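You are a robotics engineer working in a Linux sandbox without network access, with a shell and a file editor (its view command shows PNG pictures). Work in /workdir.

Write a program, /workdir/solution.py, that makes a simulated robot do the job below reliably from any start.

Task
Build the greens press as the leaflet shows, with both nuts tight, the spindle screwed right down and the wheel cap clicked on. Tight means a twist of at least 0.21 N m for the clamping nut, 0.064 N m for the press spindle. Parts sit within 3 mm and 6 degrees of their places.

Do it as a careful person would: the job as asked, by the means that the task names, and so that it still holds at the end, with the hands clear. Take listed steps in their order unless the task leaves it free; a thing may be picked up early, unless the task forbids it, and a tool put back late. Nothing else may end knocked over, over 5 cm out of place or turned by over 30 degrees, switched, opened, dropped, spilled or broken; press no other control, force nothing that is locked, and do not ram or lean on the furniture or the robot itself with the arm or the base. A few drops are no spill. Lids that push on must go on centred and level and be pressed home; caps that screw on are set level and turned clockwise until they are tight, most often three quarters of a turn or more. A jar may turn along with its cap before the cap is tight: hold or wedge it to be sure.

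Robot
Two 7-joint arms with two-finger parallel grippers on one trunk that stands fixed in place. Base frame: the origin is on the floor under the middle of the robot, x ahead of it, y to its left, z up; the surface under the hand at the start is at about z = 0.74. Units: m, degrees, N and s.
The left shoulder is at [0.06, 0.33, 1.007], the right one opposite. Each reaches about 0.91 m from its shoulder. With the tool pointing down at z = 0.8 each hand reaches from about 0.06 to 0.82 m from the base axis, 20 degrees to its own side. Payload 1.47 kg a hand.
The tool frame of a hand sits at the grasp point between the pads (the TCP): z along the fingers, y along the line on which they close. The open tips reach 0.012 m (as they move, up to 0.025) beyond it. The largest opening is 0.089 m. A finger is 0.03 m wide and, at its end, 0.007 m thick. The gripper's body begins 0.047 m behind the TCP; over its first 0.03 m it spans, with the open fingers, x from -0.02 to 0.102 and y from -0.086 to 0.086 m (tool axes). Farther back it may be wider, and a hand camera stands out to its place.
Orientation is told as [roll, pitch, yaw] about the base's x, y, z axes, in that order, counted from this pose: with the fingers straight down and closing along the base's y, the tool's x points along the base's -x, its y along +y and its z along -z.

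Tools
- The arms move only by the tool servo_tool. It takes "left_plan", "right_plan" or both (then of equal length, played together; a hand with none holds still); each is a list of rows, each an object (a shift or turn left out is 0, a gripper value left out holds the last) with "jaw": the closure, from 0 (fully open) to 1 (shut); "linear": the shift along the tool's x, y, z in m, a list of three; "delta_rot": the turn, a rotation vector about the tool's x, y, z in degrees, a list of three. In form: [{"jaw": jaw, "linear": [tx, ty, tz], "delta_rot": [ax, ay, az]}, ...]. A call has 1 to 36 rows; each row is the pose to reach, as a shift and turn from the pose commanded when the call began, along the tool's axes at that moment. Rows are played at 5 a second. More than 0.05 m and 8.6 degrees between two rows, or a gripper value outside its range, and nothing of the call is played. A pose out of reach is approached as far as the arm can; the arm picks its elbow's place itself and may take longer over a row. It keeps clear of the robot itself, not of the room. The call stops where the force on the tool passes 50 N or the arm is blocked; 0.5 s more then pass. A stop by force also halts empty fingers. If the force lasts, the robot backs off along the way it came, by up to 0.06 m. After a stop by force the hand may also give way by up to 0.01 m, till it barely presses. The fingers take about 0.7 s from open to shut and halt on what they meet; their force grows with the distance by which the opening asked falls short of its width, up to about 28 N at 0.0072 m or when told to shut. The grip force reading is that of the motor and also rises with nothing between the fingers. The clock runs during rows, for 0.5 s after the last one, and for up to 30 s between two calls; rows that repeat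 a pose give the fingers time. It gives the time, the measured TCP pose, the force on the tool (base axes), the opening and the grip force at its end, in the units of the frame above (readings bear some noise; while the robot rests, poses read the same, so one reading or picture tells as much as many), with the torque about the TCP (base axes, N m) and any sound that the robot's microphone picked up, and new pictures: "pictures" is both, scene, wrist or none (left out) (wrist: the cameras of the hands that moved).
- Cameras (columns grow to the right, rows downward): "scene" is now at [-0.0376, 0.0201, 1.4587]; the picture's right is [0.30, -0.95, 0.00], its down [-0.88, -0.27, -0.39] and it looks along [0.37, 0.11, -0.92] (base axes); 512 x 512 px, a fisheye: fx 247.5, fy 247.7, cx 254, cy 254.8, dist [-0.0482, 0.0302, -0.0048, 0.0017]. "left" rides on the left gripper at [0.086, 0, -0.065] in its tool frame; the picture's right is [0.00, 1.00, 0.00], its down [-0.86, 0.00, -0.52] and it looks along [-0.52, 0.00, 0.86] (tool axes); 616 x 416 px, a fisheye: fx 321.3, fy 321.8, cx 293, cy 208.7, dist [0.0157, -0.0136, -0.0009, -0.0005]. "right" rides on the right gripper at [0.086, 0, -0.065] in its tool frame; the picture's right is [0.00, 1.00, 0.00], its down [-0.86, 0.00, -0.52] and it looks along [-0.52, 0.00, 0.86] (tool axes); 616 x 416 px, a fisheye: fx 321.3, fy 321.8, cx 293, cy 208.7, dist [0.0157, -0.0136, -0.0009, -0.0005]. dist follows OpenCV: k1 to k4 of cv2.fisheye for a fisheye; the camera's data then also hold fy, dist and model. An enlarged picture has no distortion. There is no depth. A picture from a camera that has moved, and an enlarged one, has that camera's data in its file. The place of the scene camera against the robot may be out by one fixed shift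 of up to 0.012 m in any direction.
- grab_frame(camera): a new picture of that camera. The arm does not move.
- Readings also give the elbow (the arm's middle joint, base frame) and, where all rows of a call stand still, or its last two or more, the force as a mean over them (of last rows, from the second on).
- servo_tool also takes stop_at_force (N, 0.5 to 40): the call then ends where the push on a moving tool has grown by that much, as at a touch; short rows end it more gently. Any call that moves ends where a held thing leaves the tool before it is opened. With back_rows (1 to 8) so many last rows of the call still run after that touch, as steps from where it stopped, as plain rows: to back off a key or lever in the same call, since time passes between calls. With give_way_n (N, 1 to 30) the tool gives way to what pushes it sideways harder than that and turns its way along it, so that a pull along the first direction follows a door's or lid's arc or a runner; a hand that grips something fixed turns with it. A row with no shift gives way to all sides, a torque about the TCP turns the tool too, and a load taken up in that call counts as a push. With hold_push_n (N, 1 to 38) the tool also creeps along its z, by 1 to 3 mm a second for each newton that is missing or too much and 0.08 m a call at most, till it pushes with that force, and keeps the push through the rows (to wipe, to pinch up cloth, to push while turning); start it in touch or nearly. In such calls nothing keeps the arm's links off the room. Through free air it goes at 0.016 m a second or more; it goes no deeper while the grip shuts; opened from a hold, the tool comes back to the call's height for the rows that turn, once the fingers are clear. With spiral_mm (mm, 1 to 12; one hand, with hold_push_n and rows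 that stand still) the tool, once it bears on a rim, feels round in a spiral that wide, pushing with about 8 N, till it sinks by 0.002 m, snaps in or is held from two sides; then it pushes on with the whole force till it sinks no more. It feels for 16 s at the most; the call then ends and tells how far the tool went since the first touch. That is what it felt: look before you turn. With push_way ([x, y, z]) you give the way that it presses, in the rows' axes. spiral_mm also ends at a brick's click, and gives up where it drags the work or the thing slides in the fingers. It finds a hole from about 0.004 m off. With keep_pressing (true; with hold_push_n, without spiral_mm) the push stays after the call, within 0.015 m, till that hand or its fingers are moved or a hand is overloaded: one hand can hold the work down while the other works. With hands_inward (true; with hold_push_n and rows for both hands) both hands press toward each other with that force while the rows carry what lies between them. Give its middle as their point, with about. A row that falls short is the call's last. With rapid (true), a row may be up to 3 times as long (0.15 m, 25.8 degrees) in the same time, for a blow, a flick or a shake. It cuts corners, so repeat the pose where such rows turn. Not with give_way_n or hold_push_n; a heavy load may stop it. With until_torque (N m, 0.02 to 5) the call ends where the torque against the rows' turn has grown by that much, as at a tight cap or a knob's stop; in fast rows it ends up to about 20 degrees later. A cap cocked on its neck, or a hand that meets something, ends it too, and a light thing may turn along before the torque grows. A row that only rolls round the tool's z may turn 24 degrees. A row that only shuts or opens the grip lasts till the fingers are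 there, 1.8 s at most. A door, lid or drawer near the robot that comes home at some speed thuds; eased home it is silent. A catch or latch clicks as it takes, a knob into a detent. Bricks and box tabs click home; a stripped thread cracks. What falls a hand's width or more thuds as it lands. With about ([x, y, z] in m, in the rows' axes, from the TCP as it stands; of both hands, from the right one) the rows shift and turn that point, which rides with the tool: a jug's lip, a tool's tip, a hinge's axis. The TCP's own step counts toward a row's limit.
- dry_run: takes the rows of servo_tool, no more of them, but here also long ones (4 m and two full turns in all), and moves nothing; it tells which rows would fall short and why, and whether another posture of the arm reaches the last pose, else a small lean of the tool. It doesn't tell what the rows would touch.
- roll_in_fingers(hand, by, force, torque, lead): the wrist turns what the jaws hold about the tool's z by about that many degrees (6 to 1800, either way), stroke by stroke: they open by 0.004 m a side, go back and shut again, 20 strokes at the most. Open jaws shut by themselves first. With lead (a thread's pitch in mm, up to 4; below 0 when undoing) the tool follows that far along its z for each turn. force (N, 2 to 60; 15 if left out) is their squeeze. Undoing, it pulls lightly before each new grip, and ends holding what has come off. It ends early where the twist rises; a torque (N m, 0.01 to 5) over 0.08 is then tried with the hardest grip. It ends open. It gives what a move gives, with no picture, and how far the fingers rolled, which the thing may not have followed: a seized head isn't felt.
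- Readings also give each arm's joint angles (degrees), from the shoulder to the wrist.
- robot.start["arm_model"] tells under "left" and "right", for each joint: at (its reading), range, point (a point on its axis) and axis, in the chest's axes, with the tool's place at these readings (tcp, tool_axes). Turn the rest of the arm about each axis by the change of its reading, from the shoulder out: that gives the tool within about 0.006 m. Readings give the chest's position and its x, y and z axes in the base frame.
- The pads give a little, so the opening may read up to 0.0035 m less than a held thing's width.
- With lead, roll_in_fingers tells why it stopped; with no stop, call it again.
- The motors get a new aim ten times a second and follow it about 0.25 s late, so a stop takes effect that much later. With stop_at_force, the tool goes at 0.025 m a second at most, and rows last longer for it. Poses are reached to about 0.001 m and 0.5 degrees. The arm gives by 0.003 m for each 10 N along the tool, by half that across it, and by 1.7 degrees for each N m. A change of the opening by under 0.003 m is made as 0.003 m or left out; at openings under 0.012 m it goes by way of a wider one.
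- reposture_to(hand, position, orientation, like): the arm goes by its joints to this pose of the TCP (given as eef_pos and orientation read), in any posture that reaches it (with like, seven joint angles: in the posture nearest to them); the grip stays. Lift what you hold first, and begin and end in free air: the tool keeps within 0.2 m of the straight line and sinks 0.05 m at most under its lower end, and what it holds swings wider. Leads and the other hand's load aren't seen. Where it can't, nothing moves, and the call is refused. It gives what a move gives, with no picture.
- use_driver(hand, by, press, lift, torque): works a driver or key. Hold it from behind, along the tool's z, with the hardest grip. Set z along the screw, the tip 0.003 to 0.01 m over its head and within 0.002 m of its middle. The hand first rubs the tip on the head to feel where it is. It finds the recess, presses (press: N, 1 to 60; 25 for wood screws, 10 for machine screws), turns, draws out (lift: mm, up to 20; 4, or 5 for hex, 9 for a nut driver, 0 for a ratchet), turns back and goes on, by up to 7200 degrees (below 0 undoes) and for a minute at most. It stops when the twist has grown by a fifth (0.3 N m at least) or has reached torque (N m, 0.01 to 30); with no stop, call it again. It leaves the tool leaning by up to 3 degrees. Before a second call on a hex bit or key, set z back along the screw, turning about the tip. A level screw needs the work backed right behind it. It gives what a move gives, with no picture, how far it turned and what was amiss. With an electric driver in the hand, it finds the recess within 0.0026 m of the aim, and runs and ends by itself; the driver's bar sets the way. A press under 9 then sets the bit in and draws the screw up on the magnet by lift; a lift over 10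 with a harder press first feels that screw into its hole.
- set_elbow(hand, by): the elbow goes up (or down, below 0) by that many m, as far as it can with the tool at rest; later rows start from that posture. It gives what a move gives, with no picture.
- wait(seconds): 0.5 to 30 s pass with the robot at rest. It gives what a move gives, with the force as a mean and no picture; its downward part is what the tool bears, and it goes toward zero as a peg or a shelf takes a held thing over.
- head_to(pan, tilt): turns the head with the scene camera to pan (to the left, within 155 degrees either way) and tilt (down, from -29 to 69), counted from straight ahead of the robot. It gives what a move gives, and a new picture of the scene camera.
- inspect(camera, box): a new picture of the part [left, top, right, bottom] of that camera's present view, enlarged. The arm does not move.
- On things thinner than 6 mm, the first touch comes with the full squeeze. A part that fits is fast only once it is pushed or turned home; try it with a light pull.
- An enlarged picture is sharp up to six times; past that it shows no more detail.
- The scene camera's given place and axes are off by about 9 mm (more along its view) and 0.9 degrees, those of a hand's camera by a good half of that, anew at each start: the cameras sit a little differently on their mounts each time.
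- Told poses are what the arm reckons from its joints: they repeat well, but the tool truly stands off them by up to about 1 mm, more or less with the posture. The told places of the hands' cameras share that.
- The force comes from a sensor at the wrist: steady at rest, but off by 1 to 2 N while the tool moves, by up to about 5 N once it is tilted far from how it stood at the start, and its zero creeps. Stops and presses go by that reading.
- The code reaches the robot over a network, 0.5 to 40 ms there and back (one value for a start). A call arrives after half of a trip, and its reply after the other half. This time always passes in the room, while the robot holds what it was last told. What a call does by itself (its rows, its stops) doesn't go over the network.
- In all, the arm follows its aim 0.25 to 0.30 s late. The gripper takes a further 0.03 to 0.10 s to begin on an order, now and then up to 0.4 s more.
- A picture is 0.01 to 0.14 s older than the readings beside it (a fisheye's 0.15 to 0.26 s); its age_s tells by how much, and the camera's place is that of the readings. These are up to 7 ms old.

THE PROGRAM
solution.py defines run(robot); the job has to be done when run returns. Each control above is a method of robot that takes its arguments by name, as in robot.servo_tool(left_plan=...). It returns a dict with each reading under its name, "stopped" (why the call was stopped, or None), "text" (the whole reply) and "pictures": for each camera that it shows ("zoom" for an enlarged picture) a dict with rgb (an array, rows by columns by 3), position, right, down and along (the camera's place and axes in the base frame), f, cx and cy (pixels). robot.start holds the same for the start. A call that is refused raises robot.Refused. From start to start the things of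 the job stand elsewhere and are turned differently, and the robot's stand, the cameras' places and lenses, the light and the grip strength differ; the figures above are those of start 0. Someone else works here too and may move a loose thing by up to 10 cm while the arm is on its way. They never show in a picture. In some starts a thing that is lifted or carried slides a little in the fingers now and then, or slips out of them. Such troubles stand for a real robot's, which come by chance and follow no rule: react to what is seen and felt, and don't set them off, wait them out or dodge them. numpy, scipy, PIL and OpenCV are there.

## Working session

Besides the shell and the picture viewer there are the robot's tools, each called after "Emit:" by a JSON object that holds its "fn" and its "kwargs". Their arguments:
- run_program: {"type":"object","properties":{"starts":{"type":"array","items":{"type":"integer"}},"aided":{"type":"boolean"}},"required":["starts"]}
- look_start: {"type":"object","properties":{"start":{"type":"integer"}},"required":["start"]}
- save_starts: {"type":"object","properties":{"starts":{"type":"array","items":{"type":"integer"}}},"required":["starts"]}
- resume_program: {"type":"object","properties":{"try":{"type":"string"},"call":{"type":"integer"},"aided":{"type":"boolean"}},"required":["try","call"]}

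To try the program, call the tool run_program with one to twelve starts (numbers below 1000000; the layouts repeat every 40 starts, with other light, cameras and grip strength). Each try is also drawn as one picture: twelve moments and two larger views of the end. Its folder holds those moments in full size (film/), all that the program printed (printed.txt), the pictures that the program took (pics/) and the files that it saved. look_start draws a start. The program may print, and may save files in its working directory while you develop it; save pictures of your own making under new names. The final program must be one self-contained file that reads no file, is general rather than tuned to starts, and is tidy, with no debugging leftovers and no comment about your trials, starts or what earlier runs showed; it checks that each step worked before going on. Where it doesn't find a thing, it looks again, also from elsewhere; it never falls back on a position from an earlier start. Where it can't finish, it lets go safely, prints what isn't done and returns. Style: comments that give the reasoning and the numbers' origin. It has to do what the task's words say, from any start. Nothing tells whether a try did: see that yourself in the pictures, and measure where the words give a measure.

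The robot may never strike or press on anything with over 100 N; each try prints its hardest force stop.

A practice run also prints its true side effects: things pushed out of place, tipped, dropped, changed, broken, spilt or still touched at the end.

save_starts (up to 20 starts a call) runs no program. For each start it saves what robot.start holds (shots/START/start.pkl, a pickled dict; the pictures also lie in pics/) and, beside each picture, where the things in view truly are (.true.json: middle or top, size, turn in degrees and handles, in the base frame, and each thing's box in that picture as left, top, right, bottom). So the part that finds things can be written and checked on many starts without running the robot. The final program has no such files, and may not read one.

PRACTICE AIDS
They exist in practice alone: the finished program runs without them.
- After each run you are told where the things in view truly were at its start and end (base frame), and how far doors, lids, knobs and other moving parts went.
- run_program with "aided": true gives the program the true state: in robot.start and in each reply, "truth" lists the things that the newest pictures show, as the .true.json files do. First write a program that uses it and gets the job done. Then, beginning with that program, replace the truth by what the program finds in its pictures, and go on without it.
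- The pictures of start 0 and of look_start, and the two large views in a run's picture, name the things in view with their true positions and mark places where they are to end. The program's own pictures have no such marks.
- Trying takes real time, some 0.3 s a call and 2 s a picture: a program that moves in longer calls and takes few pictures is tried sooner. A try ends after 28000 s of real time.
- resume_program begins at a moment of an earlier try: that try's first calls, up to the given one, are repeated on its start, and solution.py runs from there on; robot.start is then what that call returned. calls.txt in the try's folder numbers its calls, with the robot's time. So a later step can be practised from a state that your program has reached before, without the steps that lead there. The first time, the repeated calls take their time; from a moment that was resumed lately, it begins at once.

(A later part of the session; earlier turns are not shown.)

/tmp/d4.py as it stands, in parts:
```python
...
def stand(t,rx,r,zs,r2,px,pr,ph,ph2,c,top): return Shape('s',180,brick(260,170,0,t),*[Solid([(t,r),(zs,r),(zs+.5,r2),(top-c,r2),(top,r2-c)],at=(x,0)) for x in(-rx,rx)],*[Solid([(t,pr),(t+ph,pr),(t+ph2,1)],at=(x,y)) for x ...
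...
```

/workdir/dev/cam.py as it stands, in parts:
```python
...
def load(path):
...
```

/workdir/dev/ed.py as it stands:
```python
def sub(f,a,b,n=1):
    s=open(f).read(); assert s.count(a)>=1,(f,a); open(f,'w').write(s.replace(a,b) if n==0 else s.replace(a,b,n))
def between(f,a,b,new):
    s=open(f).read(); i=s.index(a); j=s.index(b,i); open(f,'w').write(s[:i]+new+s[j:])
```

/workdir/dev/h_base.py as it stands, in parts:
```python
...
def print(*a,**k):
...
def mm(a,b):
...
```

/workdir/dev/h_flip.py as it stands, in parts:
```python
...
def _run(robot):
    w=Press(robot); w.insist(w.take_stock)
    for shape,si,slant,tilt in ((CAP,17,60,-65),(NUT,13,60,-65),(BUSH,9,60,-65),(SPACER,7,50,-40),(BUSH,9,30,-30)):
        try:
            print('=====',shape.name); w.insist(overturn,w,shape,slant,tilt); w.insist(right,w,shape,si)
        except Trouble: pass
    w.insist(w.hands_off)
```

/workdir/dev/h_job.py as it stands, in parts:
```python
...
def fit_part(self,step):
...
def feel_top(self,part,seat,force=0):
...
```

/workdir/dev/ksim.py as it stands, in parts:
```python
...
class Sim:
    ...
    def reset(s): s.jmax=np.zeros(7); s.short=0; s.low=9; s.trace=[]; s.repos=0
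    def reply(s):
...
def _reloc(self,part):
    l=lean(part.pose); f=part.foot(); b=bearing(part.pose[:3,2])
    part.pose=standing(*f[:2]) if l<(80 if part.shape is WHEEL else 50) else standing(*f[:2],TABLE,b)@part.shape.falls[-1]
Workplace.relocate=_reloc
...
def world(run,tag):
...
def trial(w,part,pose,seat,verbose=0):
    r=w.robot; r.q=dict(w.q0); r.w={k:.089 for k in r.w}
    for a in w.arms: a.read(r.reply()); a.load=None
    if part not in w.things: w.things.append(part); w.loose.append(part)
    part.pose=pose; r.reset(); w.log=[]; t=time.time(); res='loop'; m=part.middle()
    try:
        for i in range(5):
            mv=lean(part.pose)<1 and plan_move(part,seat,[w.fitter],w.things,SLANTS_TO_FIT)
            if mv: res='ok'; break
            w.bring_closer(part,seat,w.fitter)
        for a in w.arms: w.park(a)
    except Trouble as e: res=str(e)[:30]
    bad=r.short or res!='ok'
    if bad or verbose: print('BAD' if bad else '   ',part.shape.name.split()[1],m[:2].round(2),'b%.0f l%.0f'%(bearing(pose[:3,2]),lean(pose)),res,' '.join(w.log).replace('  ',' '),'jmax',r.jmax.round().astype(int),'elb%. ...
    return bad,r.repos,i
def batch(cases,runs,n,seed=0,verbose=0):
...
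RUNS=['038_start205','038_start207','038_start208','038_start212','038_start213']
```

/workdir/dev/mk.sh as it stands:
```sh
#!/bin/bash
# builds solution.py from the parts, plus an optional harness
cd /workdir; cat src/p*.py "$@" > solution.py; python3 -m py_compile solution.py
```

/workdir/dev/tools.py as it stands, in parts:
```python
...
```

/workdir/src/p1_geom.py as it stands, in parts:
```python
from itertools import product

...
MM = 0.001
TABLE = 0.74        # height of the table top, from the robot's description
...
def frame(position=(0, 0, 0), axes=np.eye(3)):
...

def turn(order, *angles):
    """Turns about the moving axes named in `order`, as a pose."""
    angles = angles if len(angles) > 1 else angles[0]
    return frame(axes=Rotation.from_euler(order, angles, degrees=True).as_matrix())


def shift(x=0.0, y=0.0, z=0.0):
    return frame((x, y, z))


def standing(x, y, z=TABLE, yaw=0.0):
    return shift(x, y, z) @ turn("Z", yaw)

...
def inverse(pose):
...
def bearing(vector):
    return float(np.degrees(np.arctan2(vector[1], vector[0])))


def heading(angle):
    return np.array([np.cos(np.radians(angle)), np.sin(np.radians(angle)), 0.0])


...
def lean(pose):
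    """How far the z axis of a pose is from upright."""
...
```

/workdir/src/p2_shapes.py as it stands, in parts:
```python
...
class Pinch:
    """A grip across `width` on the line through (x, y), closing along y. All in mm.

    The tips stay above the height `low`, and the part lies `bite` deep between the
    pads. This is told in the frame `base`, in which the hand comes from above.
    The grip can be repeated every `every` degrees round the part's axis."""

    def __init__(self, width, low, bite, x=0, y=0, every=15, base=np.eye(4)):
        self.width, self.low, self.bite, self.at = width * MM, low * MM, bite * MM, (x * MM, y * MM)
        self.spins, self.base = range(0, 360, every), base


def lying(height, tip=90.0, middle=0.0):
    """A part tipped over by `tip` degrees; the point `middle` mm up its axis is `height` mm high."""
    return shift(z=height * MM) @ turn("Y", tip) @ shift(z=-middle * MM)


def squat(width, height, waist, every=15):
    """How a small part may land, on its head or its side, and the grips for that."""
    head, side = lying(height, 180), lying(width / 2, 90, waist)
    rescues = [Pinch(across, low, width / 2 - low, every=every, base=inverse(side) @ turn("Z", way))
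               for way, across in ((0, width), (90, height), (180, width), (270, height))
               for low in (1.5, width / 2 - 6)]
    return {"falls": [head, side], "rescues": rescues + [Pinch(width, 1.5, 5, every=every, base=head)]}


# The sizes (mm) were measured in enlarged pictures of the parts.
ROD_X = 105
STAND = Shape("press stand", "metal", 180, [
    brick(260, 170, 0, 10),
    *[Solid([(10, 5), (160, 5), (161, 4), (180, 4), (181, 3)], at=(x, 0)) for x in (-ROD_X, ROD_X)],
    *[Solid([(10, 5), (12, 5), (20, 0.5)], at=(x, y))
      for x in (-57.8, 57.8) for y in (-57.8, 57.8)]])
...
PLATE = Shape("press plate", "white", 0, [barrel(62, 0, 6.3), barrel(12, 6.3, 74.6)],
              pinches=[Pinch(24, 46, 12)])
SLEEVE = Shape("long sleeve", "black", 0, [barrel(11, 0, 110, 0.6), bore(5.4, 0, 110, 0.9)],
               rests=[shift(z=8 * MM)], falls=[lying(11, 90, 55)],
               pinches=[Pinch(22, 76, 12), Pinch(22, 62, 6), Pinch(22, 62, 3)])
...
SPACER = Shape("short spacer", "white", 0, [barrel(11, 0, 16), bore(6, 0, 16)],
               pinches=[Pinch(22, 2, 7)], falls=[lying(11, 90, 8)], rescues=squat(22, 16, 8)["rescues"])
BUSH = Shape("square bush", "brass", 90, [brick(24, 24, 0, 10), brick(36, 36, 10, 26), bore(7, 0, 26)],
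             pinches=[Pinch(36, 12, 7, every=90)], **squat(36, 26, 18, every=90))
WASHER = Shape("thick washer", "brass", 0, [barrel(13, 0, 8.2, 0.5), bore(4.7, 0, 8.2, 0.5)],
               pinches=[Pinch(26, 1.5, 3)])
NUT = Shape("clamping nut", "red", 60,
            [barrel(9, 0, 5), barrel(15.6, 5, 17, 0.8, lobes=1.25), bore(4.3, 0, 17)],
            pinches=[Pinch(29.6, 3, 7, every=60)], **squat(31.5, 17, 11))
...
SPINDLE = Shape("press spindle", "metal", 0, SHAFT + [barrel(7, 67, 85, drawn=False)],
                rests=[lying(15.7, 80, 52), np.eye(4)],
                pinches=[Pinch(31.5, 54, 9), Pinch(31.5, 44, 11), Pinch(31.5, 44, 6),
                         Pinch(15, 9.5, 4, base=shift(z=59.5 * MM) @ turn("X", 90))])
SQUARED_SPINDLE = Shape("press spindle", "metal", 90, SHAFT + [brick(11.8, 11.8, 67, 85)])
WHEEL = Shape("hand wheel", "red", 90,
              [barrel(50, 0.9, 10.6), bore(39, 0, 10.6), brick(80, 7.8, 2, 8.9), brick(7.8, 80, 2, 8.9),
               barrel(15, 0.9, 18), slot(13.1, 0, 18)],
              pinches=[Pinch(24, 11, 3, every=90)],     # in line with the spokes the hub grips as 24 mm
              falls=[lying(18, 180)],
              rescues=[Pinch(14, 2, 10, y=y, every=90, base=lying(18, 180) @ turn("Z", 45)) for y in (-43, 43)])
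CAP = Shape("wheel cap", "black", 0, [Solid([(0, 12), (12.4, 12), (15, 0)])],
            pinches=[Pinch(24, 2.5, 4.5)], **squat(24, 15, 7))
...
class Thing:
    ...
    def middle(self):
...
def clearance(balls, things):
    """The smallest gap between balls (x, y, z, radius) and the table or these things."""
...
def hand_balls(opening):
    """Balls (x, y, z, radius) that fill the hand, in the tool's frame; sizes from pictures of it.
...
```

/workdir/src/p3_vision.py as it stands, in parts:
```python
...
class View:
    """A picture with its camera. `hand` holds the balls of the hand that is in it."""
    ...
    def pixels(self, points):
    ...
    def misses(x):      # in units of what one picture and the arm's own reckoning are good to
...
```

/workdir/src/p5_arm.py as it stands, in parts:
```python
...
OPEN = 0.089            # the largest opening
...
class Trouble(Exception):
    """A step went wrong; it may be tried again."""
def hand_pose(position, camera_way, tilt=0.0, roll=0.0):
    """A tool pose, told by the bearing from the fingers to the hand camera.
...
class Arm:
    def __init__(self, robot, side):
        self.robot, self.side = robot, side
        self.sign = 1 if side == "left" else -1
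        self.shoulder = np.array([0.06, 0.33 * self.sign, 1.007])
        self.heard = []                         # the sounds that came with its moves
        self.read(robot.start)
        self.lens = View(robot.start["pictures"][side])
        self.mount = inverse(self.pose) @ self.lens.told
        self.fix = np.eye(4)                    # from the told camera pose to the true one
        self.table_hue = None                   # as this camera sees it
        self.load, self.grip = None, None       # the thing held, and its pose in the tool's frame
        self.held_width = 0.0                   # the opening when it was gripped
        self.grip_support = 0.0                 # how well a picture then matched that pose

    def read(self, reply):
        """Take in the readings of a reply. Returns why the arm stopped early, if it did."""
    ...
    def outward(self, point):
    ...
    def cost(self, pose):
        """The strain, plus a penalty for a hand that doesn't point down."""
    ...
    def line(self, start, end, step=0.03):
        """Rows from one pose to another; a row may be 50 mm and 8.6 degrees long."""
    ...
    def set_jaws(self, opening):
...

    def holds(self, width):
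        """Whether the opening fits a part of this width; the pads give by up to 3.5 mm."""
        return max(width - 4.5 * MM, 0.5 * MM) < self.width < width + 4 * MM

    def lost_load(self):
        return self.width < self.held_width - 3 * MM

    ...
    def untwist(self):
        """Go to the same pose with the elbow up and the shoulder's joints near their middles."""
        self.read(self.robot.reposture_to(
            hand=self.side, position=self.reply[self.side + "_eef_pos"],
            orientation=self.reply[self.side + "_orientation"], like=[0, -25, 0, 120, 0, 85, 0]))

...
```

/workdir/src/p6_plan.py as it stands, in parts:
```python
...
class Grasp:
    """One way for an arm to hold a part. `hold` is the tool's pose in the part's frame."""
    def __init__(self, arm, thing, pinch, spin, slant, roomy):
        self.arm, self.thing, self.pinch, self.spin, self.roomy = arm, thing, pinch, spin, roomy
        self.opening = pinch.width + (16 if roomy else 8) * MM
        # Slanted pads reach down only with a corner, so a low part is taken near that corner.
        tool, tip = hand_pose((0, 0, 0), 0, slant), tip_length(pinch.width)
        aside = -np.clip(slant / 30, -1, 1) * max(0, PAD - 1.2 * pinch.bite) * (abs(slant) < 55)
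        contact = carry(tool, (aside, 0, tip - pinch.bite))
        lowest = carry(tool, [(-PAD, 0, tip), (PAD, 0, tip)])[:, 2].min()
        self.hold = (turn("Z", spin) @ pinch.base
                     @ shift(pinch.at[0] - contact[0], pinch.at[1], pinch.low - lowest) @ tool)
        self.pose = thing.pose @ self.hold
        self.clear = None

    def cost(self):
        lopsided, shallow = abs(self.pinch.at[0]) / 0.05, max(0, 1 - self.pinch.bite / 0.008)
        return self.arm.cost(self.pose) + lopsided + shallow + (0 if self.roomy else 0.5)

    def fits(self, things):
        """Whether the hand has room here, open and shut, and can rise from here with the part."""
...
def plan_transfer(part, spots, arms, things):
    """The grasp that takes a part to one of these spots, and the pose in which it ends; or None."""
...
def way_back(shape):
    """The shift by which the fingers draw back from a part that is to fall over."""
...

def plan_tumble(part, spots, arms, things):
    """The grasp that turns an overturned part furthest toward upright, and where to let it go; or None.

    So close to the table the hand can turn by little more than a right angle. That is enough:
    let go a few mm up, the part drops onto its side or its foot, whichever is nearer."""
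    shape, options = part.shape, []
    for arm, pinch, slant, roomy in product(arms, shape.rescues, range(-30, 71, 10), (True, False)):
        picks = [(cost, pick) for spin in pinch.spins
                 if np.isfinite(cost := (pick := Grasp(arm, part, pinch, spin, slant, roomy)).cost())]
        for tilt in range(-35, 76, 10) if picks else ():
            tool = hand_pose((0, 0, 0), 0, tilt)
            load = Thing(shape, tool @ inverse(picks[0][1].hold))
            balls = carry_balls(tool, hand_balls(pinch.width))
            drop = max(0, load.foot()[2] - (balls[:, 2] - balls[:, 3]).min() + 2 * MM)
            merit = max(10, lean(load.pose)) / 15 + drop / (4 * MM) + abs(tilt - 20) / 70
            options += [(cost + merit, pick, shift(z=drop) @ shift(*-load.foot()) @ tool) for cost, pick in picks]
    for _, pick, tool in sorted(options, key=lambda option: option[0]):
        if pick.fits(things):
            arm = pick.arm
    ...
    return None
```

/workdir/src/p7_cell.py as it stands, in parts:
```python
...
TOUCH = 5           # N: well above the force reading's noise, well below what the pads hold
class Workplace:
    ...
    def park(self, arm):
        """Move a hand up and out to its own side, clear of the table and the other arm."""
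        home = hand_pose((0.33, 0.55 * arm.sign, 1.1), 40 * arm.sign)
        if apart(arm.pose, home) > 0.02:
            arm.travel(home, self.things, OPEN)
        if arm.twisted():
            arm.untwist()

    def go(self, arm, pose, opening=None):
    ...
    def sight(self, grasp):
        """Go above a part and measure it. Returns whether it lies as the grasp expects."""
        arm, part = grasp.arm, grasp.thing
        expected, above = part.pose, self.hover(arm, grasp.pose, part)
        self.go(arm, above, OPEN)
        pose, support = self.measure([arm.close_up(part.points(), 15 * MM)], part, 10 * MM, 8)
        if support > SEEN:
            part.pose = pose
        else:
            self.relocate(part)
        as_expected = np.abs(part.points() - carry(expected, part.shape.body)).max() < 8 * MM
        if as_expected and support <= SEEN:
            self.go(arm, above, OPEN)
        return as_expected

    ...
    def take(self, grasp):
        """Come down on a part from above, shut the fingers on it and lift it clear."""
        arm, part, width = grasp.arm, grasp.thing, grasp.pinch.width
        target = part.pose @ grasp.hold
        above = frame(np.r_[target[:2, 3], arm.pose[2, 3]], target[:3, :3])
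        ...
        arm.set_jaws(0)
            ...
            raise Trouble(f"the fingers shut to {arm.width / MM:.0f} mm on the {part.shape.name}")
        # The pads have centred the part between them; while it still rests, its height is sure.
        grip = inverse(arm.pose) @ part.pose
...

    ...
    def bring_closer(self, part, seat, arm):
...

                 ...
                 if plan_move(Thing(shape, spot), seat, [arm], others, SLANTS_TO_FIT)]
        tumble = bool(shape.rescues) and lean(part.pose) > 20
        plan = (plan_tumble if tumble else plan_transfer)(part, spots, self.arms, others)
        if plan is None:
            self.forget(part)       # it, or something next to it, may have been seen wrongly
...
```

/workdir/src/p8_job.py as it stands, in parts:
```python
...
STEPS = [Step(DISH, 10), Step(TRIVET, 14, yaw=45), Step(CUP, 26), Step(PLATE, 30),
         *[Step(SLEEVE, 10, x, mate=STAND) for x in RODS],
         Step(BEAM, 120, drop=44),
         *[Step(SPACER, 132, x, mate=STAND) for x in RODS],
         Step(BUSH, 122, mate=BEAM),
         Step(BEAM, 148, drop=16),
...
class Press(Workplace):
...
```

```bash
cd /workdir; cat > /tmp/e7.py <<'E'
exec(open('/workdir/dev/ed.py').read())
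f='/workdir/src/p1_geom.py'
between(f,"def turn(order","def shift(",'''def turn(order, *angles):
    """Turns about the moving axes named in `order`, as a pose."""
    pose = np.eye(4)
    for axis, angle in zip(order, angles):
        i, j = {"X": (1, 2), "Y": (2, 0), "Z": (0, 1)}[axis]
        step, cos, sin = np.eye(4), math.cos(math.radians(angle)), math.sin(math.radians(angle))
        step[i, i], step[i, j], step[j, i], step[j, j] = cos, -sin, sin, cos
        pose = pose @ step
    return pose


''')
sub(f,"from itertools import product","import math\nfrom itertools import product")
sub(f,"return float(np.degrees(np.arctan2(vector[1], vector[0])))","return math.degrees(math.atan2(vector[1], vector[0]))")
sub(f,"np.array([np.cos(np.radians(angle)), np.sin(np.radians(angle)), 0.0])","np.array([math.cos(math.radians(angle)), math.sin(math.radians(angle)), 0.0])")
f='/workdir/src/p2_shapes.py'
between(f,"    The grip can be repeated every","def lying(",'''    The grip can be repeated every `every` degrees round the part's axis. A part
    that is gripped haphazardly may be wider by `play`."""

    def __init__(self, width, low, bite, x=0, y=0, every=15, base=np.eye(4), play=0):
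        self.width, self.low, self.bite, self.at = width * MM, low * MM, bite * MM, (x * MM, y * MM)
        self.spins, self.base, self.play = range(0, 360, every), base, play * MM


''')
between(f,"def squat(","# The sizes (mm) were measured",'''def squat(width, height, waist, every=15, reversible=False, falls=()):
    """How a small part may land, on its side or its head, and the grips for that."""
    side, head = lying(width / 2, 90, waist), lying(height, 180)
    rescues = [Pinch(across, low, width / 2 - low, every=every, base=inverse(side) @ turn("Z", way))
               for way, across in ((0, width), (90, height), (180, width), (270, height))
               for low in (1.5, width / 2 - 6)]
    if reversible:
        return {"falls": [side], "rescues": rescues}
    return {"falls": [side, head, *falls], "rescues": rescues + [Pinch(width, 1.5, 5, every=every, base=head)]}


''')
sub(f,'''pinches=[Pinch(22, 2, 7)], falls=[lying(11, 90, 8)], rescues=squat(22, 16, 8)["rescues"])''','''pinches=[Pinch(22, 2, 7)], **squat(22, 16, 8, reversible=True))''')
sub(f,"**squat(36, 26, 18, every=90))","**squat(36, 26, 18, every=90, falls=[lying(10, 56)]))")
sub(f,"pinches=[Pinch(26, 1.5, 3)])","pinches=[Pinch(26, 1.5, 3)], **squat(26, 8.2, 4.1, reversible=True))")
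sub(f,"pinches=[Pinch(24, 46, 12)])","pinches=[Pinch(24, 46, 12)], falls=[lying(50, 126, 6.3)])")
f='/workdir/src/p5_arm.py'
between(f,"    def holds(self, width):","    def lost_load",'''    def holds(self, pinch):
        """Whether the opening fits this grip; the pads give by up to 3.5 mm."""
        return max(pinch.width - 4.5 * MM, 0.5 * MM) < self.width < pinch.width + pinch.play + 4 * MM

''')
sub(f,"        self.load, self.grip = None, None ","        self.misses = []                        # the poses in which it has failed to take a part\n        self.load, self.grip = None, None ")
f='/workdir/src/p6_plan.py'
sub(f,"self.opening = pinch.width + (16 if roomy else 8) * MM","self.opening = pinch.width + pinch.play + (16 if roomy else 8) * MM")
sub(f,"        return self.arm.cost(self.pose) + lopsided + shallow + (0 if self.roomy else 0.5)\n",'''        failures = sum(np.abs((self.pose - miss)[:3] / (0.5, 0.5, 0.5, 0.015)).max() < 1
                       for miss in self.arm.misses)      # within 30 degrees and 15 mm
        return self.arm.cost(self.pose) + lopsided + shallow + (0 if self.roomy else 0.5) + failures
''')
s=open(f).read(); s=s[:s.index("def plan_tumble(")].replace("None)\n\n\n\ndef","None)\n\n\ndef")+'''def any_pinches(part):
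    """Grips for a part that none of its own can get at: across any bit of it, from any side."""
    points = sorted(part.points()[:12], key=lambda point: np.linalg.norm(point - part.middle()))[:4]
    floor = part.foot()[2] + 1.5 * MM
    return [Pinch(8, 0, 5, every=360, play=play,
                  base=inverse(part.pose) @ standing(x, y, max(z - 8 * MM, floor), way))
            for (x, y, z), way, play in product(points, range(0, 360, 20), (20, 45))]


def plan_tumble(part, pinches, spots, arms, things):
    """The grasp that turns an overturned part furthest toward upright, and where to let it go; or None.

    So close to the table the hand can turn by little more than a right angle. That is enough:
    let go a few mm up, the part drops onto its side or its foot, whichever is nearer.
    A slender part wouldn't stay up, so it is only laid down elsewhere."""
    shape, options = part.shape, []
    wanted = lean(shape.rests[0] if shape is SPINDLE else part.pose if shape is SLEEVE else np.eye(4))
    tilts = np.arange(-35, 76, 10)
    tools = np.array([hand_pose((0, 0, 0), 0, tilt) for tilt in tilts])
    for arm, pinch, slant, roomy in product(arms, pinches, range(-30, 71, 10), (True, False)):
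        balls = hand_balls(pinch.width)
        lowest = (tools[:, 2, :3] @ balls[:, :3].T - balls[:, 3]).min(axis=1)
        for spin in pinch.spins:
            pick = Grasp(arm, part, pinch, spin, slant, roomy)
            if np.isfinite(cost := pick.cost()):
                # For each tilt of the hand: how the part leans, and how far it is from the table.
                up = (tools @ inverse(pick.hold))[:, 2]
                leans = np.degrees(np.arccos(np.clip(up[:, 2], -1, 1)))
                drops = np.maximum(0, (up[:, :3] @ shape.body.T).min(axis=1) + up[:, 3] - lowest + 2 * MM)
                costs = np.maximum(10, np.abs(leans - wanted)) / 15 + drops / (4 * MM) + np.abs(tilts - 20) / 70
                options += [(cost + costs[i], pick, tools[i], drops[i]) for i in np.argsort(costs)[:3]]
    for _, pick, tool, drop in sorted(options, key=lambda option: option[0]):
        if pick.fits(things):
            arm, foot = pick.arm, Thing(shape, tool @ inverse(pick.hold)).foot()
            poses = [spot @ standing(0, 0, drop, way) @ shift(*-foot) @ tool
                     for spot in spots for way in range(0, 360, 20)]
            for pose in sorted(poses, key=arm.cost):
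                if all(np.isfinite(arm.cost(stop)) and clearance(arm.balls(stop, pick.opening), things) > 0
                       for stop in (pose, pose @ way_back(shape))):
                    return pick, pose @ inverse(pick.hold)
    return None
'''
open(f,'w').write(s)
f='/workdir/src/p7_cell.py'
between(f,"        tumble = bool(shape.rescues) and","        if plan is None:",'''        overturned = shape.rescues and lean(part.pose) > 20
        plan = None if overturned else plan_transfer(part, spots, self.arms, others)
        tumble = plan is None
        for pinches in (shape.rescues, any_pinches(part)):
            plan = plan or plan_tumble(part, pinches, spots, self.arms, others)
''')
between(f,"        arm, part, width = grasp.arm, grasp.thing, grasp.pinch.width\n","        # The pads have centred",'''        arm, part = grasp.arm, grasp.thing
        target = part.pose @ grasp.hold
        above = frame(np.r_[target[:2, 3], arm.pose[2, 3]], target[:3, :3])
        arm.set_jaws(grasp.opening)
        arm.play(arm.line(arm.pose, above) + arm.line(above, target, 5 * MM) + [target], stop_at_force=TOUCH)
        if arm.pose[2, 3] - target[2, 3] < 2 * MM:
            arm.set_jaws(0)
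        if not arm.holds(grasp.pinch) or arm.width > grasp.opening - 3 * MM:
            arm.misses.append(target)
            raise Trouble(f"the fingers didn't get hold of the {part.shape.name}")
''')
E
python3 /tmp/e7.py; sed -i 's/part.shape.falls\[-1\]/(part.shape.falls or part.shape.rests)[0]/' dev/ksim.py; cat > /tmp/t4.py <<'E'
exec(open('/workdir/dev/ksim.py').read())
a=int(sys.argv[1])
if a==0: batch([(SPINDLE,15,SPINDLE.rests[0],'14',1)],RUNS,12,verbose=0)
else: batch([(SLEEVE,4,SLEEVE.falls[0],'3',0),(NUT,13,NUT.falls[0],'12',0),(NUT,13,NUT.falls[1],'12',0),(BUSH,9,BUSH.falls[1],'8',0),(BUSH,9,BUSH.falls[2],'8',0),(CAP,17,CAP.falls[1],'14',0),(WHEEL,16,WHEEL.falls[0],'14',0),(WASHER,11,WASHER.falls[0],'10',0),(PLATE,3,PLATE.falls[0],'2',0)],RUNS,2)
E
export OMP_NUM_THREADS=1; (timeout 560 python3 /tmp/t4.py 0 > /tmp/a0.txt 2>&1 &  timeout 560 python3 /tmp/t4.py 1 > /tmp/a1.txt 2>&1; wait); cat /tmp/a0.txt /tmp/a1.txt
```

```text
BAD spindle [ 0.59 -0.13] b-40 l80 ok r[121 30  0] >[-134 -50  0]@0.45 jmax [175  62 175 147  93  89 130] elb1.14 2s
BAD spindle [ 0.55 -0.16] b-44 l80 ok r[118 30  0] >[-134 -50  0]@0.45 jmax [175  56 175 147  94  89 135] elb1.15 2s
BAD spindle [ 0.61 -0.18] b-77 l80 the right hand didn't arrive:  r[90 30 0] >[126 -50  0]@0.57 jmax [175  66 166 140 115  98 119] elb1.13 2s
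BAD spindle [ 0.58 -0.17] b-104 l80 the right hand didn't arrive:  r[61 30 0] >[126 -50  0]@0.57 jmax [175  67 159 147 116  99 105] elb1.12 2s
BAD nut [0.61 0.48] b-164 l180 ok l[-91 60  0] >[ 8 -35  0]@0.39 r[104 -30  0] >[24 25 0]@0.57 jmax [175  71 173 158  52  89 137] elb1.08 2s
BAD cap [0.73 0.41] b-49 l180 ok l[-73 60  0] >[ 8 -35  0]@0.39 r[-78 60  0] >[ 4 -15  0]@0.59 jmax [161  65 175 161  94  91 138] elb1.09 3s
BAD cap [0.42 0.46] b-165 l180 ok r[ 9 60 0] >[ 10 -25  0]@0.44 l[92 60 0] >[ 8 -15  0]@0.38 jmax [175  84 175 157  55  88 136] elb0.99 3s
BAD plate [0.6  0.57] b-1 l126 ok l[-107  50  0] >[ 7 -35  0]@0.43 r[-45 70  0] >[-106 -35  0]@0.64 l[ 86 -30  0] >[70 75 0]@0.67 jmax [162  74 175 152 121 114 131] elb1.04 30s
BAD nut [0.65 0.42] b-171 l180 the left hand didn't arrive: N l[-91 60  0] >[ -7 -35  0]@0.46 jmax [175  72 174 143  49  95 133] elb1.10 1s
BAD nut [ 0.72 -0.11] b112 l180 the right hand didn't arrive:  r[64 60 0] >[ 9 -35  0]@0.48 jmax [175  81 168 147  65  98 127] elb1.07 1s
BAD cap [ 0.66 -0.16] b141 l180 the right hand didn't arrive:  r[67 60 0] >[ 9 -35  0]@0.48 jmax [175  82 170 151  69  98 136] elb1.06 1s
BAD nut [0.61 0.51] b71 l180 the left hand didn't arrive: N l[-99 60  0] >[-68 -35  0]@0.42 jmax [175  74 172 142  55  86 136] elb1.09 1s
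BAD cap [0.63 0.45] b-134 l180 ok l[-87 60  0] >[ 9 -25  0]@0.43 r[-74 60  0] >[ -5 -15  0]@0.52 jmax [175  70 175 160  94  95 142] elb1.08 3s
BAD cap [0.54 0.3 ] b-10 l180 ok r[-49 60  0] >[ 9 -25  0]@0.47 l[89 60 0] >[ -7 -15  0]@0.54 jmax [175  72 175 156 102  88 136] elb1.05 3s
BAD cap [0.46 0.02] b-40 l180 ok r[-98 60  0] >[ 9 -35  0]@0.48 l[89 60 0] >[ -7 -15  0]@0.54 jmax [175  63 175 156  76 104 151] elb1.11 3s
BAD cap [ 0.55 -0.06] b87 l180 ok r[105 60  0] >[ -8 -25  0]@0.38 l[78 60 0] >[ -3 -15  0]@0.60 jmax [175  84 175 161  64  91 138] elb1.04 3s
BAD plate [0.72 0.42] b104 l126 the right hand didn't arrive:  l[14 40 0] >[ -3 -35  0]@0.36 r[-67 70  0] >[-147 -35  0]@0.54 jmax [151  76 175 153  73 100 122] elb1.03 31s
bad, repostures, moves [ 72  10 122] of 90
```

```bash
cd /workdir; cat > /tmp/t5.py <<'E'
exec(open('/workdir/dev/ksim.py').read())
def one(run,tag,shape,si,rest,xy,b):
    w=world(run,tag); stand=[t for t in w.things if t.shape is STAND][0]; part=[t for t in w.loose if t.shape is shape][0]
    seat=stand.pose@(STEPS[si].seat if si<16 else STEPS[15].seat@STEPS[si].seat)@shift(z=STEPS[si].entry)
    pose=standing(0,0,TABLE,b)@rest; pose=shift(*np.array(xy)-Thing(shape,pose).middle()[:2])@pose
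    trial(w,part,pose,seat,1)
    for t in w.robot.trace:
        if t[2]!=1: print('    ',*t)
one(RUNS[1],'12',NUT,13,NUT.falls[1],(.65,.42),0)
one(RUNS[2],'14',SPINDLE,15,SPINDLE.rests[0],(.59,-.13),-40)
one(RUNS[3],'14',SPINDLE,15,SPINDLE.rests[0],(.61,-.18),-77)
E
python3 /tmp/t5.py
```

```text
BAD nut [0.65 0.42] b0 l180 the left hand didn't arrive: N l[-85 60  0] >[ -7 -35  0]@0.46 jmax [175  70 174 144  53  95 134] elb1.08 1s
     l travel 26 [ 111  -70 -123   88    6   58 -109]
     l elbow 0 [ 143  -51 -168   85   51   73 -133]
     l take 8 [ 143  -55 -169   84   51   72 -134]
     l move 3 [ 143  -52 -169   85   51   73 -133]
     l travel 22 [ 175  -52 -132   88  -32   93   17]
     l move 3 [ 175  -55 -128   87  -35   95   18]
BAD spindle [ 0.59 -0.13] b-40 l80 ok r[121 30  0] >[-135 -50  0]@0.45 jmax [175  61 175 147  93  89 131] elb1.15 2s
     r travel 25 [ 128  -35 -115  109   -8   60  -96]
     r travel 6 [ 156  -61 -125   76  -21   79 -114]
     r elbow 0 [ 175  -49 -158   76    7   76 -130]
     r take 11 [ 175  -53 -158   77    6   72 -131]
     r move 5 [ 174  -48 -157   76    7   77 -129]
     r travel 29 [ 174  -30 -150  104   -4   66   37]
     r travel 20 [ 156   -7 -140  146   91   37   40]
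     r elbow 0 [ 156   -7 -140  146   91   37   40]
     r move 13 [ 157  -12 -140  144   93   35   34]
     r move 6 [ 155    3 -140  147   86   43   49]
     r travel 18 [ 134   25 -175  119    2   86   -1]
     r elbow 0 [ 134   25 -175  119    2   86   -1]
BAD spindle [ 0.61 -0.18] b-77 l80 the right hand didn't arrive:  r[90 30 0] >[139 -50  0]@0.57 jmax [175  50 165 140 108  86 118] elb1.17 2s
     r travel 26 [ 139  -50 -125  100  -12   52  -92]
     r elbow 0 [ 170  -35 -164   99   25   55 -116]
     r take 11 [ 170  -40 -164   99   26   50 -118]
     r move 4 [ 170  -36 -164   99   25   54 -116]
     r travel 26 [ 175  -39 -119  123 -108   63  -55]
     r move 2 [ 175  -40 -118  123 -108   64  -55]
```

```bash
cd /workdir; cat > /tmp/e8.py <<'E'
exec(open('/workdir/dev/ed.py').read())
f='/workdir/src/p7_cell.py'
sub(f,'''        """Move a hand up and out to its own side, clear of the table and the other arm."""
        home = hand_pose((0.33, 0.55 * arm.sign, 1.1), 40 * arm.sign)
''','''        """Move a hand up and out to its own side, clear of the table and the other arm.

        Drawn in further, the upper arm would stand upright, from where the shoulder may flip over."""
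        home = hand_pose((0.56, 0.6 * arm.sign, 1.04), 28 * arm.sign)
''')
E
python3 /tmp/e8.py; sed -i 's/RUNS,12,verbose=0/RUNS,8,verbose=0/' /tmp/t4.py; sed -i 's/bad=r.short or res/bad=r.short>0 or res/' dev/ksim.py;  export OMP_NUM_THREADS=1; (timeout 570 python3 /tmp/t4.py 0 > /tmp/a0.txt 2>&1 &  timeout 570 python3 /tmp/t4.py 1 > /tmp/a1.txt 2>&1; wait); cat /tmp/a0.txt /tmp/a1.txt
```

```text
bad, repostures, moves [ 0  4 51] of 40
bad, repostures, moves [  0  18 133] of 90
```

```bash
cd /workdir; cat > /tmp/t6.py <<'E'
exec(open('/workdir/dev/sv.py').read())
ims=[]
for n in range(0,40,2):
    s=pickle.load(open(f'shots/{n}/start.pkl','rb')); v=View(s['pictures']['scene']); im=v.rgb.copy()
    for sg in (1,-1):
        a,b=v.pixels(np.array([(.56,.6*sg,1.04),(.56,.6*sg,.74)])).astype(int); cv2.line(im,tuple(a),tuple(b),(255,0,0),2); cv2.circle(im,tuple(a),5,(255,255,0),-1)
    ims.append(cv2.resize(im[40:400],None,fx=.75,fy=.75,interpolation=cv2.INTER_AREA))
cv2.imwrite('/tmp/v.png',np.vstack([np.hstack(ims[i:i+4]) for i in range(0,20,4)])[...,::-1])
E
python3 /tmp/t6.py
```

```text
(no output)
```

View /tmp/v.png

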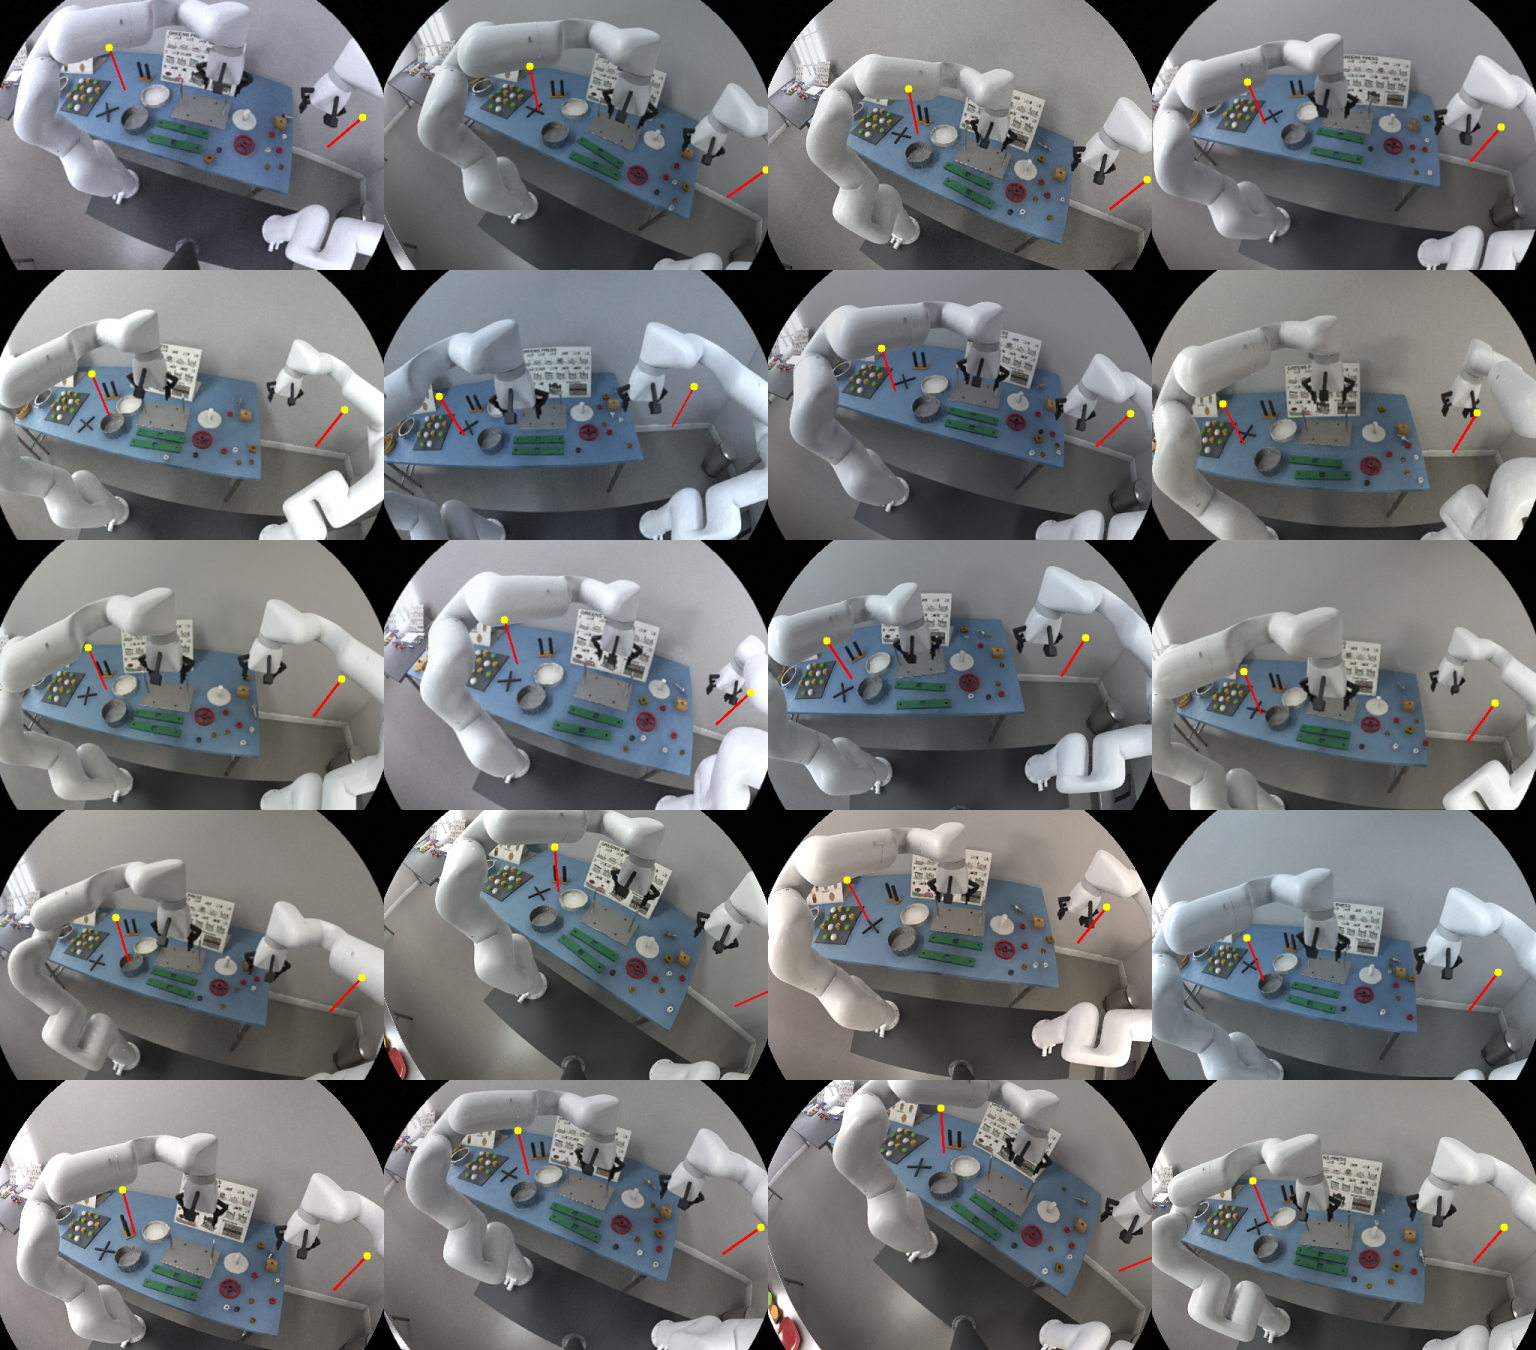

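```bash
cd /workdir; sed -i 's/like=\[0, -25, 0, 120, 0, 85, 0\]/like=[0, 25, 0, 85, 0, 80, 0]/' src/p5_arm.py; cat > dev/kjob.py <<'E'
exec(open('/workdir/dev/ksim.py').read())
Sim.roll_in_fingers=lambda s,**k:dict(s.reply(),stopped='torque')
Press.feel_top.__defaults__=(0,)
_ft=Press.feel_top
def ft(self,part,seat,force=0): _ft(self,part,seat,force); self.fitter.heard.append('snap'); return seat[2,3]-part.pose[2,3] if not force else 0
Press.feel_top=ft
_scr=Press.screw_down
def scr(self,part,seat):
    try: _scr(self,part,seat)
    except Trouble as e:
        if 'tight' not in str(e): raise
    part.pose=seat
Press.screw_down=scr
def lsq(self,sp):
    for way in (0,-100): self.go(self.fitter,hand_pose(sp.pose[:3,3]+(0,0,.125),self.fitter.outward(sp.pose[:3,3])+way),OPEN)
    sp.shape=SQUARED_SPINDLE
Press.locate_square=lsq
folders=sorted(os.path.basename(os.path.dirname(f)) for f in glob.glob('/workdir/runs/0[3-9][0-9]_*/state_s.pkl'))
seen={}
for f in folders: seen[int(f.split('start')[1])%40]=f
for n,f in sorted(seen.items())[int(sys.argv[1])::2]:
    try: w=world(f,'s')
    except Exception as e: print(f,'skip',e); continue
    r=w.robot; r.reset(); w.log=[]; t=time.time(); out=[]
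    for step in STEPS:
        s0=r.short
        try: w.fit_part(step)
        except Trouble as e: out.append('%s: %s'%(step.shape.name,e)); break
        except Exception as e: out.append(repr(e)); break
        if r.short>s0: out.append('SHORT '+step.shape.name)
    print(f,out,'moves',sum(l[0]!='>' for l in w.log),'repos',r.repos,r.jmax.round().astype(int),'%.0fs'%(time.time()-t),flush=True)
E
export OMP_NUM_THREADS=1; (timeout 570 python3 dev/kjob.py 0 > /tmp/a0.txt 2>&1 &  timeout 570 python3 dev/kjob.py 1 > /tmp/a1.txt 2>&1; wait); cat /tmp/a0.txt /tmp/a1.txt
```

```text
038_start200 [] moves 19 repos 1 [106  62  88 155  79  99 126] 6s
038_start202 [] moves 21 repos 0 [ 79  64  76 151  97  85 103] 25s
038_start204 [] moves 19 repos 0 [ 62  60  44 152  95  82  99] 6s
036_start126 [] moves 21 repos 1 [102  65 106 146  44  91  97] 6s
038_start208 [] moves 19 repos 0 [ 69  58  61 152  97  91 101] 6s
037_start130 [] moves 23 repos 0 [ 68  71  60 136  93  90  97] 8s
038_start212 [] moves 19 repos 0 [ 61  71  41 140  84 108  92] 5s
038_start214 [] moves 21 repos 0 [ 90  74  65 150  99  86  98] 27s
036_start121 [] moves 20 repos 0 [ 45  65  47 146  94  84 104] 6s
033_start83 [] moves 20 repos 0 [ 60  57  31 153  91  86  99] 7s
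039_start205 [] moves 20 repos 0 [ 69  75  46 153  91 102 140] 25s
039_start207 [] moves 23 repos 0 [108  76  73 138  61  89 137] 8s
038_start209 [] moves 20 repos 1 [106  70 109 156  49 110 101] 6s
037_start131 [] moves 20 repos 0 [ 68  67  59 151  94  84  99] 7s
038_start213 [] moves 20 repos 0 [ 68  61  61 154  97  84 122] 7s
036_start143 [] moves 22 repos 0 [ 58  82  44 141  98  90 118] 27s
```

```bash
cd /workdir; sed -i 's/((CAP,17,60,-65),(NUT,13,60,-65),(BUSH,9,60,-65),(SPACER,7,50,-40),(BUSH,9,30,-30))/((CAP,17,70,-55),(WHEEL,16,50,-55),(SLEEVE,4,30,-35),(WASHER,11,50,-40),(PLATE,3,60,-55))/' dev/h_flip.py; dev/mk.sh dev/h_base.py dev/h_job.py dev/h_flip.py
```

```text
(no output)
```

Emit:
{"fn": "run_program", "kwargs": {"starts": [205,212], "aided": true}}

```text
start 205: the program ran to its end; ended at 660 s after 382 calls; force stops 0; side effects: none; picture: runs/041_start205/film.png
truly, at the start (base frame, m): press stand middle [0.627, 0.242, 0.83], turned -91.0 degrees; drip dish middle [0.632, 0.483, 0.754], turned -89.0 degrees; cross trivet middle [0.504, 0.69, 0.746], turned 104.0 degrees; strainer cup middle [0.454, 0.464, 0.77], turned -87.0 degrees; press plate middle [0.635, 0.015, 0.777], turned -90.0 degrees; long sleeve middle [0.707, 0.68, 0.803], turned -85.0 degrees; cross beam middle [0.391, 0.223, 0.746], turned -97.0 degrees; short spacer middle [0.745, -0.133, 0.748], turned 160.0 degrees; thick washer middle [0.373, -0.057, 0.744], turned 18.0 degrees; long sleeve middle [0.712, 0.624, 0.803], turned -85.0 degrees; cross beam middle [0.481, 0.22, 0.746], turned -98.0 degrees; short spacer middle [0.352, 0.066, 0.748], turned 121.0 degrees; thick washer middle [0.391, -0.184, 0.744], turned 42.0 degrees; square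 bush middle [0.446, -0.148, 0.753], turned 4.0 degrees; hand wheel middle [0.507, -0.016, 0.749], turned 91.0 degrees; clamping nut middle [0.599, -0.101, 0.748], turned 38.0 degrees
truly, at the end (base frame, m): press stand middle [0.627, 0.242, 0.83], turned -91.0 degrees; drip dish middle [0.632, 0.483, 0.754], turned -89.0 degrees; cross trivet middle [0.504, 0.69, 0.746], turned 104.0 degrees; strainer cup middle [0.454, 0.464, 0.77], turned -87.0 degrees; press plate middle [0.64, -0.001, 0.778], turned 119.0 degrees; long sleeve middle [0.707, 0.679, 0.803], turned -72.0 degrees; cross beam middle [0.391, 0.223, 0.746], turned -97.0 degrees; short spacer middle [0.745, -0.133, 0.748], turned 160.0 degrees; thick washer middle [0.526, 0.075, 0.744], turned -102.0 degrees; long sleeve middle [0.712, 0.624, 0.803], turned -85.0 degrees; cross beam middle [0.476, 0.154, 0.746], turned -98.0 degrees; short spacer middle [0.352, 0.066, 0.748], turned 121.0 degrees; thick washer middle [0.391, -0.184, 0.744], turned 42.0 degrees; square bush middle [0.446, -0.148, 0.753], turned 4.0 degrees; hand wheel middle [0.504, -0.044, 0.749], turned 150.0 degrees; clamping nut middle [0.599, -0.101, 0.748], turned 38.0 degrees
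no pick wheel cap
UPRIGHT wheel cap 0
TROUBLE the hand wheel didn't come along: stopped in row 3 (right hand): the held thing left the tool; the commanded pose is now the measured one
TROUBLE the right hand finds no way
TROUBLE the left hand finds no way
TROUBLE the left hand finds no way
TROUBLE the left hand finds no way
TROUBLE the left hand finds no way
TROUBLE it went wrong too often
TROUBLE the left hand finds no way
TROUBLE there is no room to put the long sleeve down
TROUBLE there is no room to put the long sleeve down
TROUBLE there is no room to put the long sleeve down
TROUBLE there is no room to put the long sleeve down
TROUBLE there is no room to put the long sleeve down
TROUBLE it went wrong too often
UPRIGHT thick washer 0
TROUBLE the right hand finds no way
TROUBLE the right hand finds no way
TROUBLE the right hand finds no way
TROUBLE the right hand finds no way
TROUBLE the right hand finds no way
TROUBLE the right hand finds no way
TROUBLE it went wrong too often
calls 382 t690 jmax [ 97.  79.  68. 141.  70.  97. 153.]

start 212: the program ran to its end; ended at 816 s after 450 calls; force stops 0; side effects: none; picture: runs/041_start212/film.png
truly, at the start (base frame, m): press stand middle [0.68, 0.153, 0.83], turned -86.0 degrees; drip dish middle [0.658, 0.386, 0.754], turned -90.0 degrees; cross trivet middle [0.654, 0.583, 0.746], turned 131.0 degrees; strainer cup middle [0.475, 0.352, 0.77], turned -86.0 degrees; press plate middle [0.695, -0.079, 0.777], turned -94.0 degrees; long sleeve middle [0.802, 0.578, 0.803], turned -79.0 degrees; cross beam middle [0.45, 0.116, 0.746], turned -87.0 degrees; short spacer middle [0.406, -0.182, 0.748], turned 143.0 degrees; thick washer middle [0.49, -0.316, 0.744], turned 38.0 degrees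; long sleeve middle [0.813, 0.523, 0.803], turned -79.0 degrees; cross beam middle [0.521, 0.128, 0.746], turned -89.0 degrees; short spacer middle [0.444, -0.321, 0.748], turned -1.0 degrees; thick washer middle [0.415, -0.239, 0.744], turned 43.0 degrees; square bush middle [0.483, -0.206, 0.753], turned -147.0 degrees; hand wheel middle [0.555, -0.084, 0.749], turned 92.0 degrees; clamping nut middle [0.643, -0.197, 0.748], turned -26.0 degrees
truly, at the end (base frame, m): press stand middle [0.68, 0.153, 0.83], turned -86.0 degrees; drip dish middle [0.658, 0.386, 0.754], turned -90.0 degrees; cross trivet middle [0.654, 0.583, 0.746], turned 131.0 degrees; strainer cup middle [0.475, 0.352, 0.77], turned -86.0 degrees; press plate middle [0.66, -0.1, 0.778], turned 116.0 degrees; long sleeve middle [0.578, -0.137, 0.795], turned 131.0 degrees; cross beam middle [0.45, 0.116, 0.746], turned -87.0 degrees; short spacer middle [0.406, -0.182, 0.748], turned 143.0 degrees; thick washer middle [0.49, -0.316, 0.744], turned 38.0 degrees; long sleeve middle [0.813, 0.523, 0.803], turned -79.0 degrees; cross beam middle [0.521, 0.128, 0.746], turned -89.0 degrees; short spacer middle [0.444, -0.321, 0.748], turned -1.0 degrees; thick washer middle [0.605, -0.027, 0.744], turned 130.0 degrees; square bush middle [0.483, -0.206, 0.753], turned -147.0 degrees; hand wheel middle [0.475, -0.076, 0.749], turned -30.0 degrees; clamping nut middle [0.644, -0.2, 0.748], turned -25.0 degrees
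no pick wheel cap
UPRIGHT wheel cap 0
TROUBLE the hand wheel is gone from its place
TROUBLE the left hand finds no way
TROUBLE the left hand finds no way
TROUBLE the left hand finds no way
TROUBLE the left hand finds no way
TROUBLE the left hand finds no way
TROUBLE it went wrong too often
UPRIGHT long sleeve 1
UPRIGHT thick washer 1
TROUBLE the right hand finds no way
TROUBLE the right hand finds no way
TROUBLE the right hand finds no way
TROUBLE the right hand finds no way
TROUBLE the right hand finds no way
TROUBLE the right hand finds no way
TROUBLE it went wrong too often
calls 450 t881 jmax [104.  69.  63. 141.  84.  92. 146.]
```

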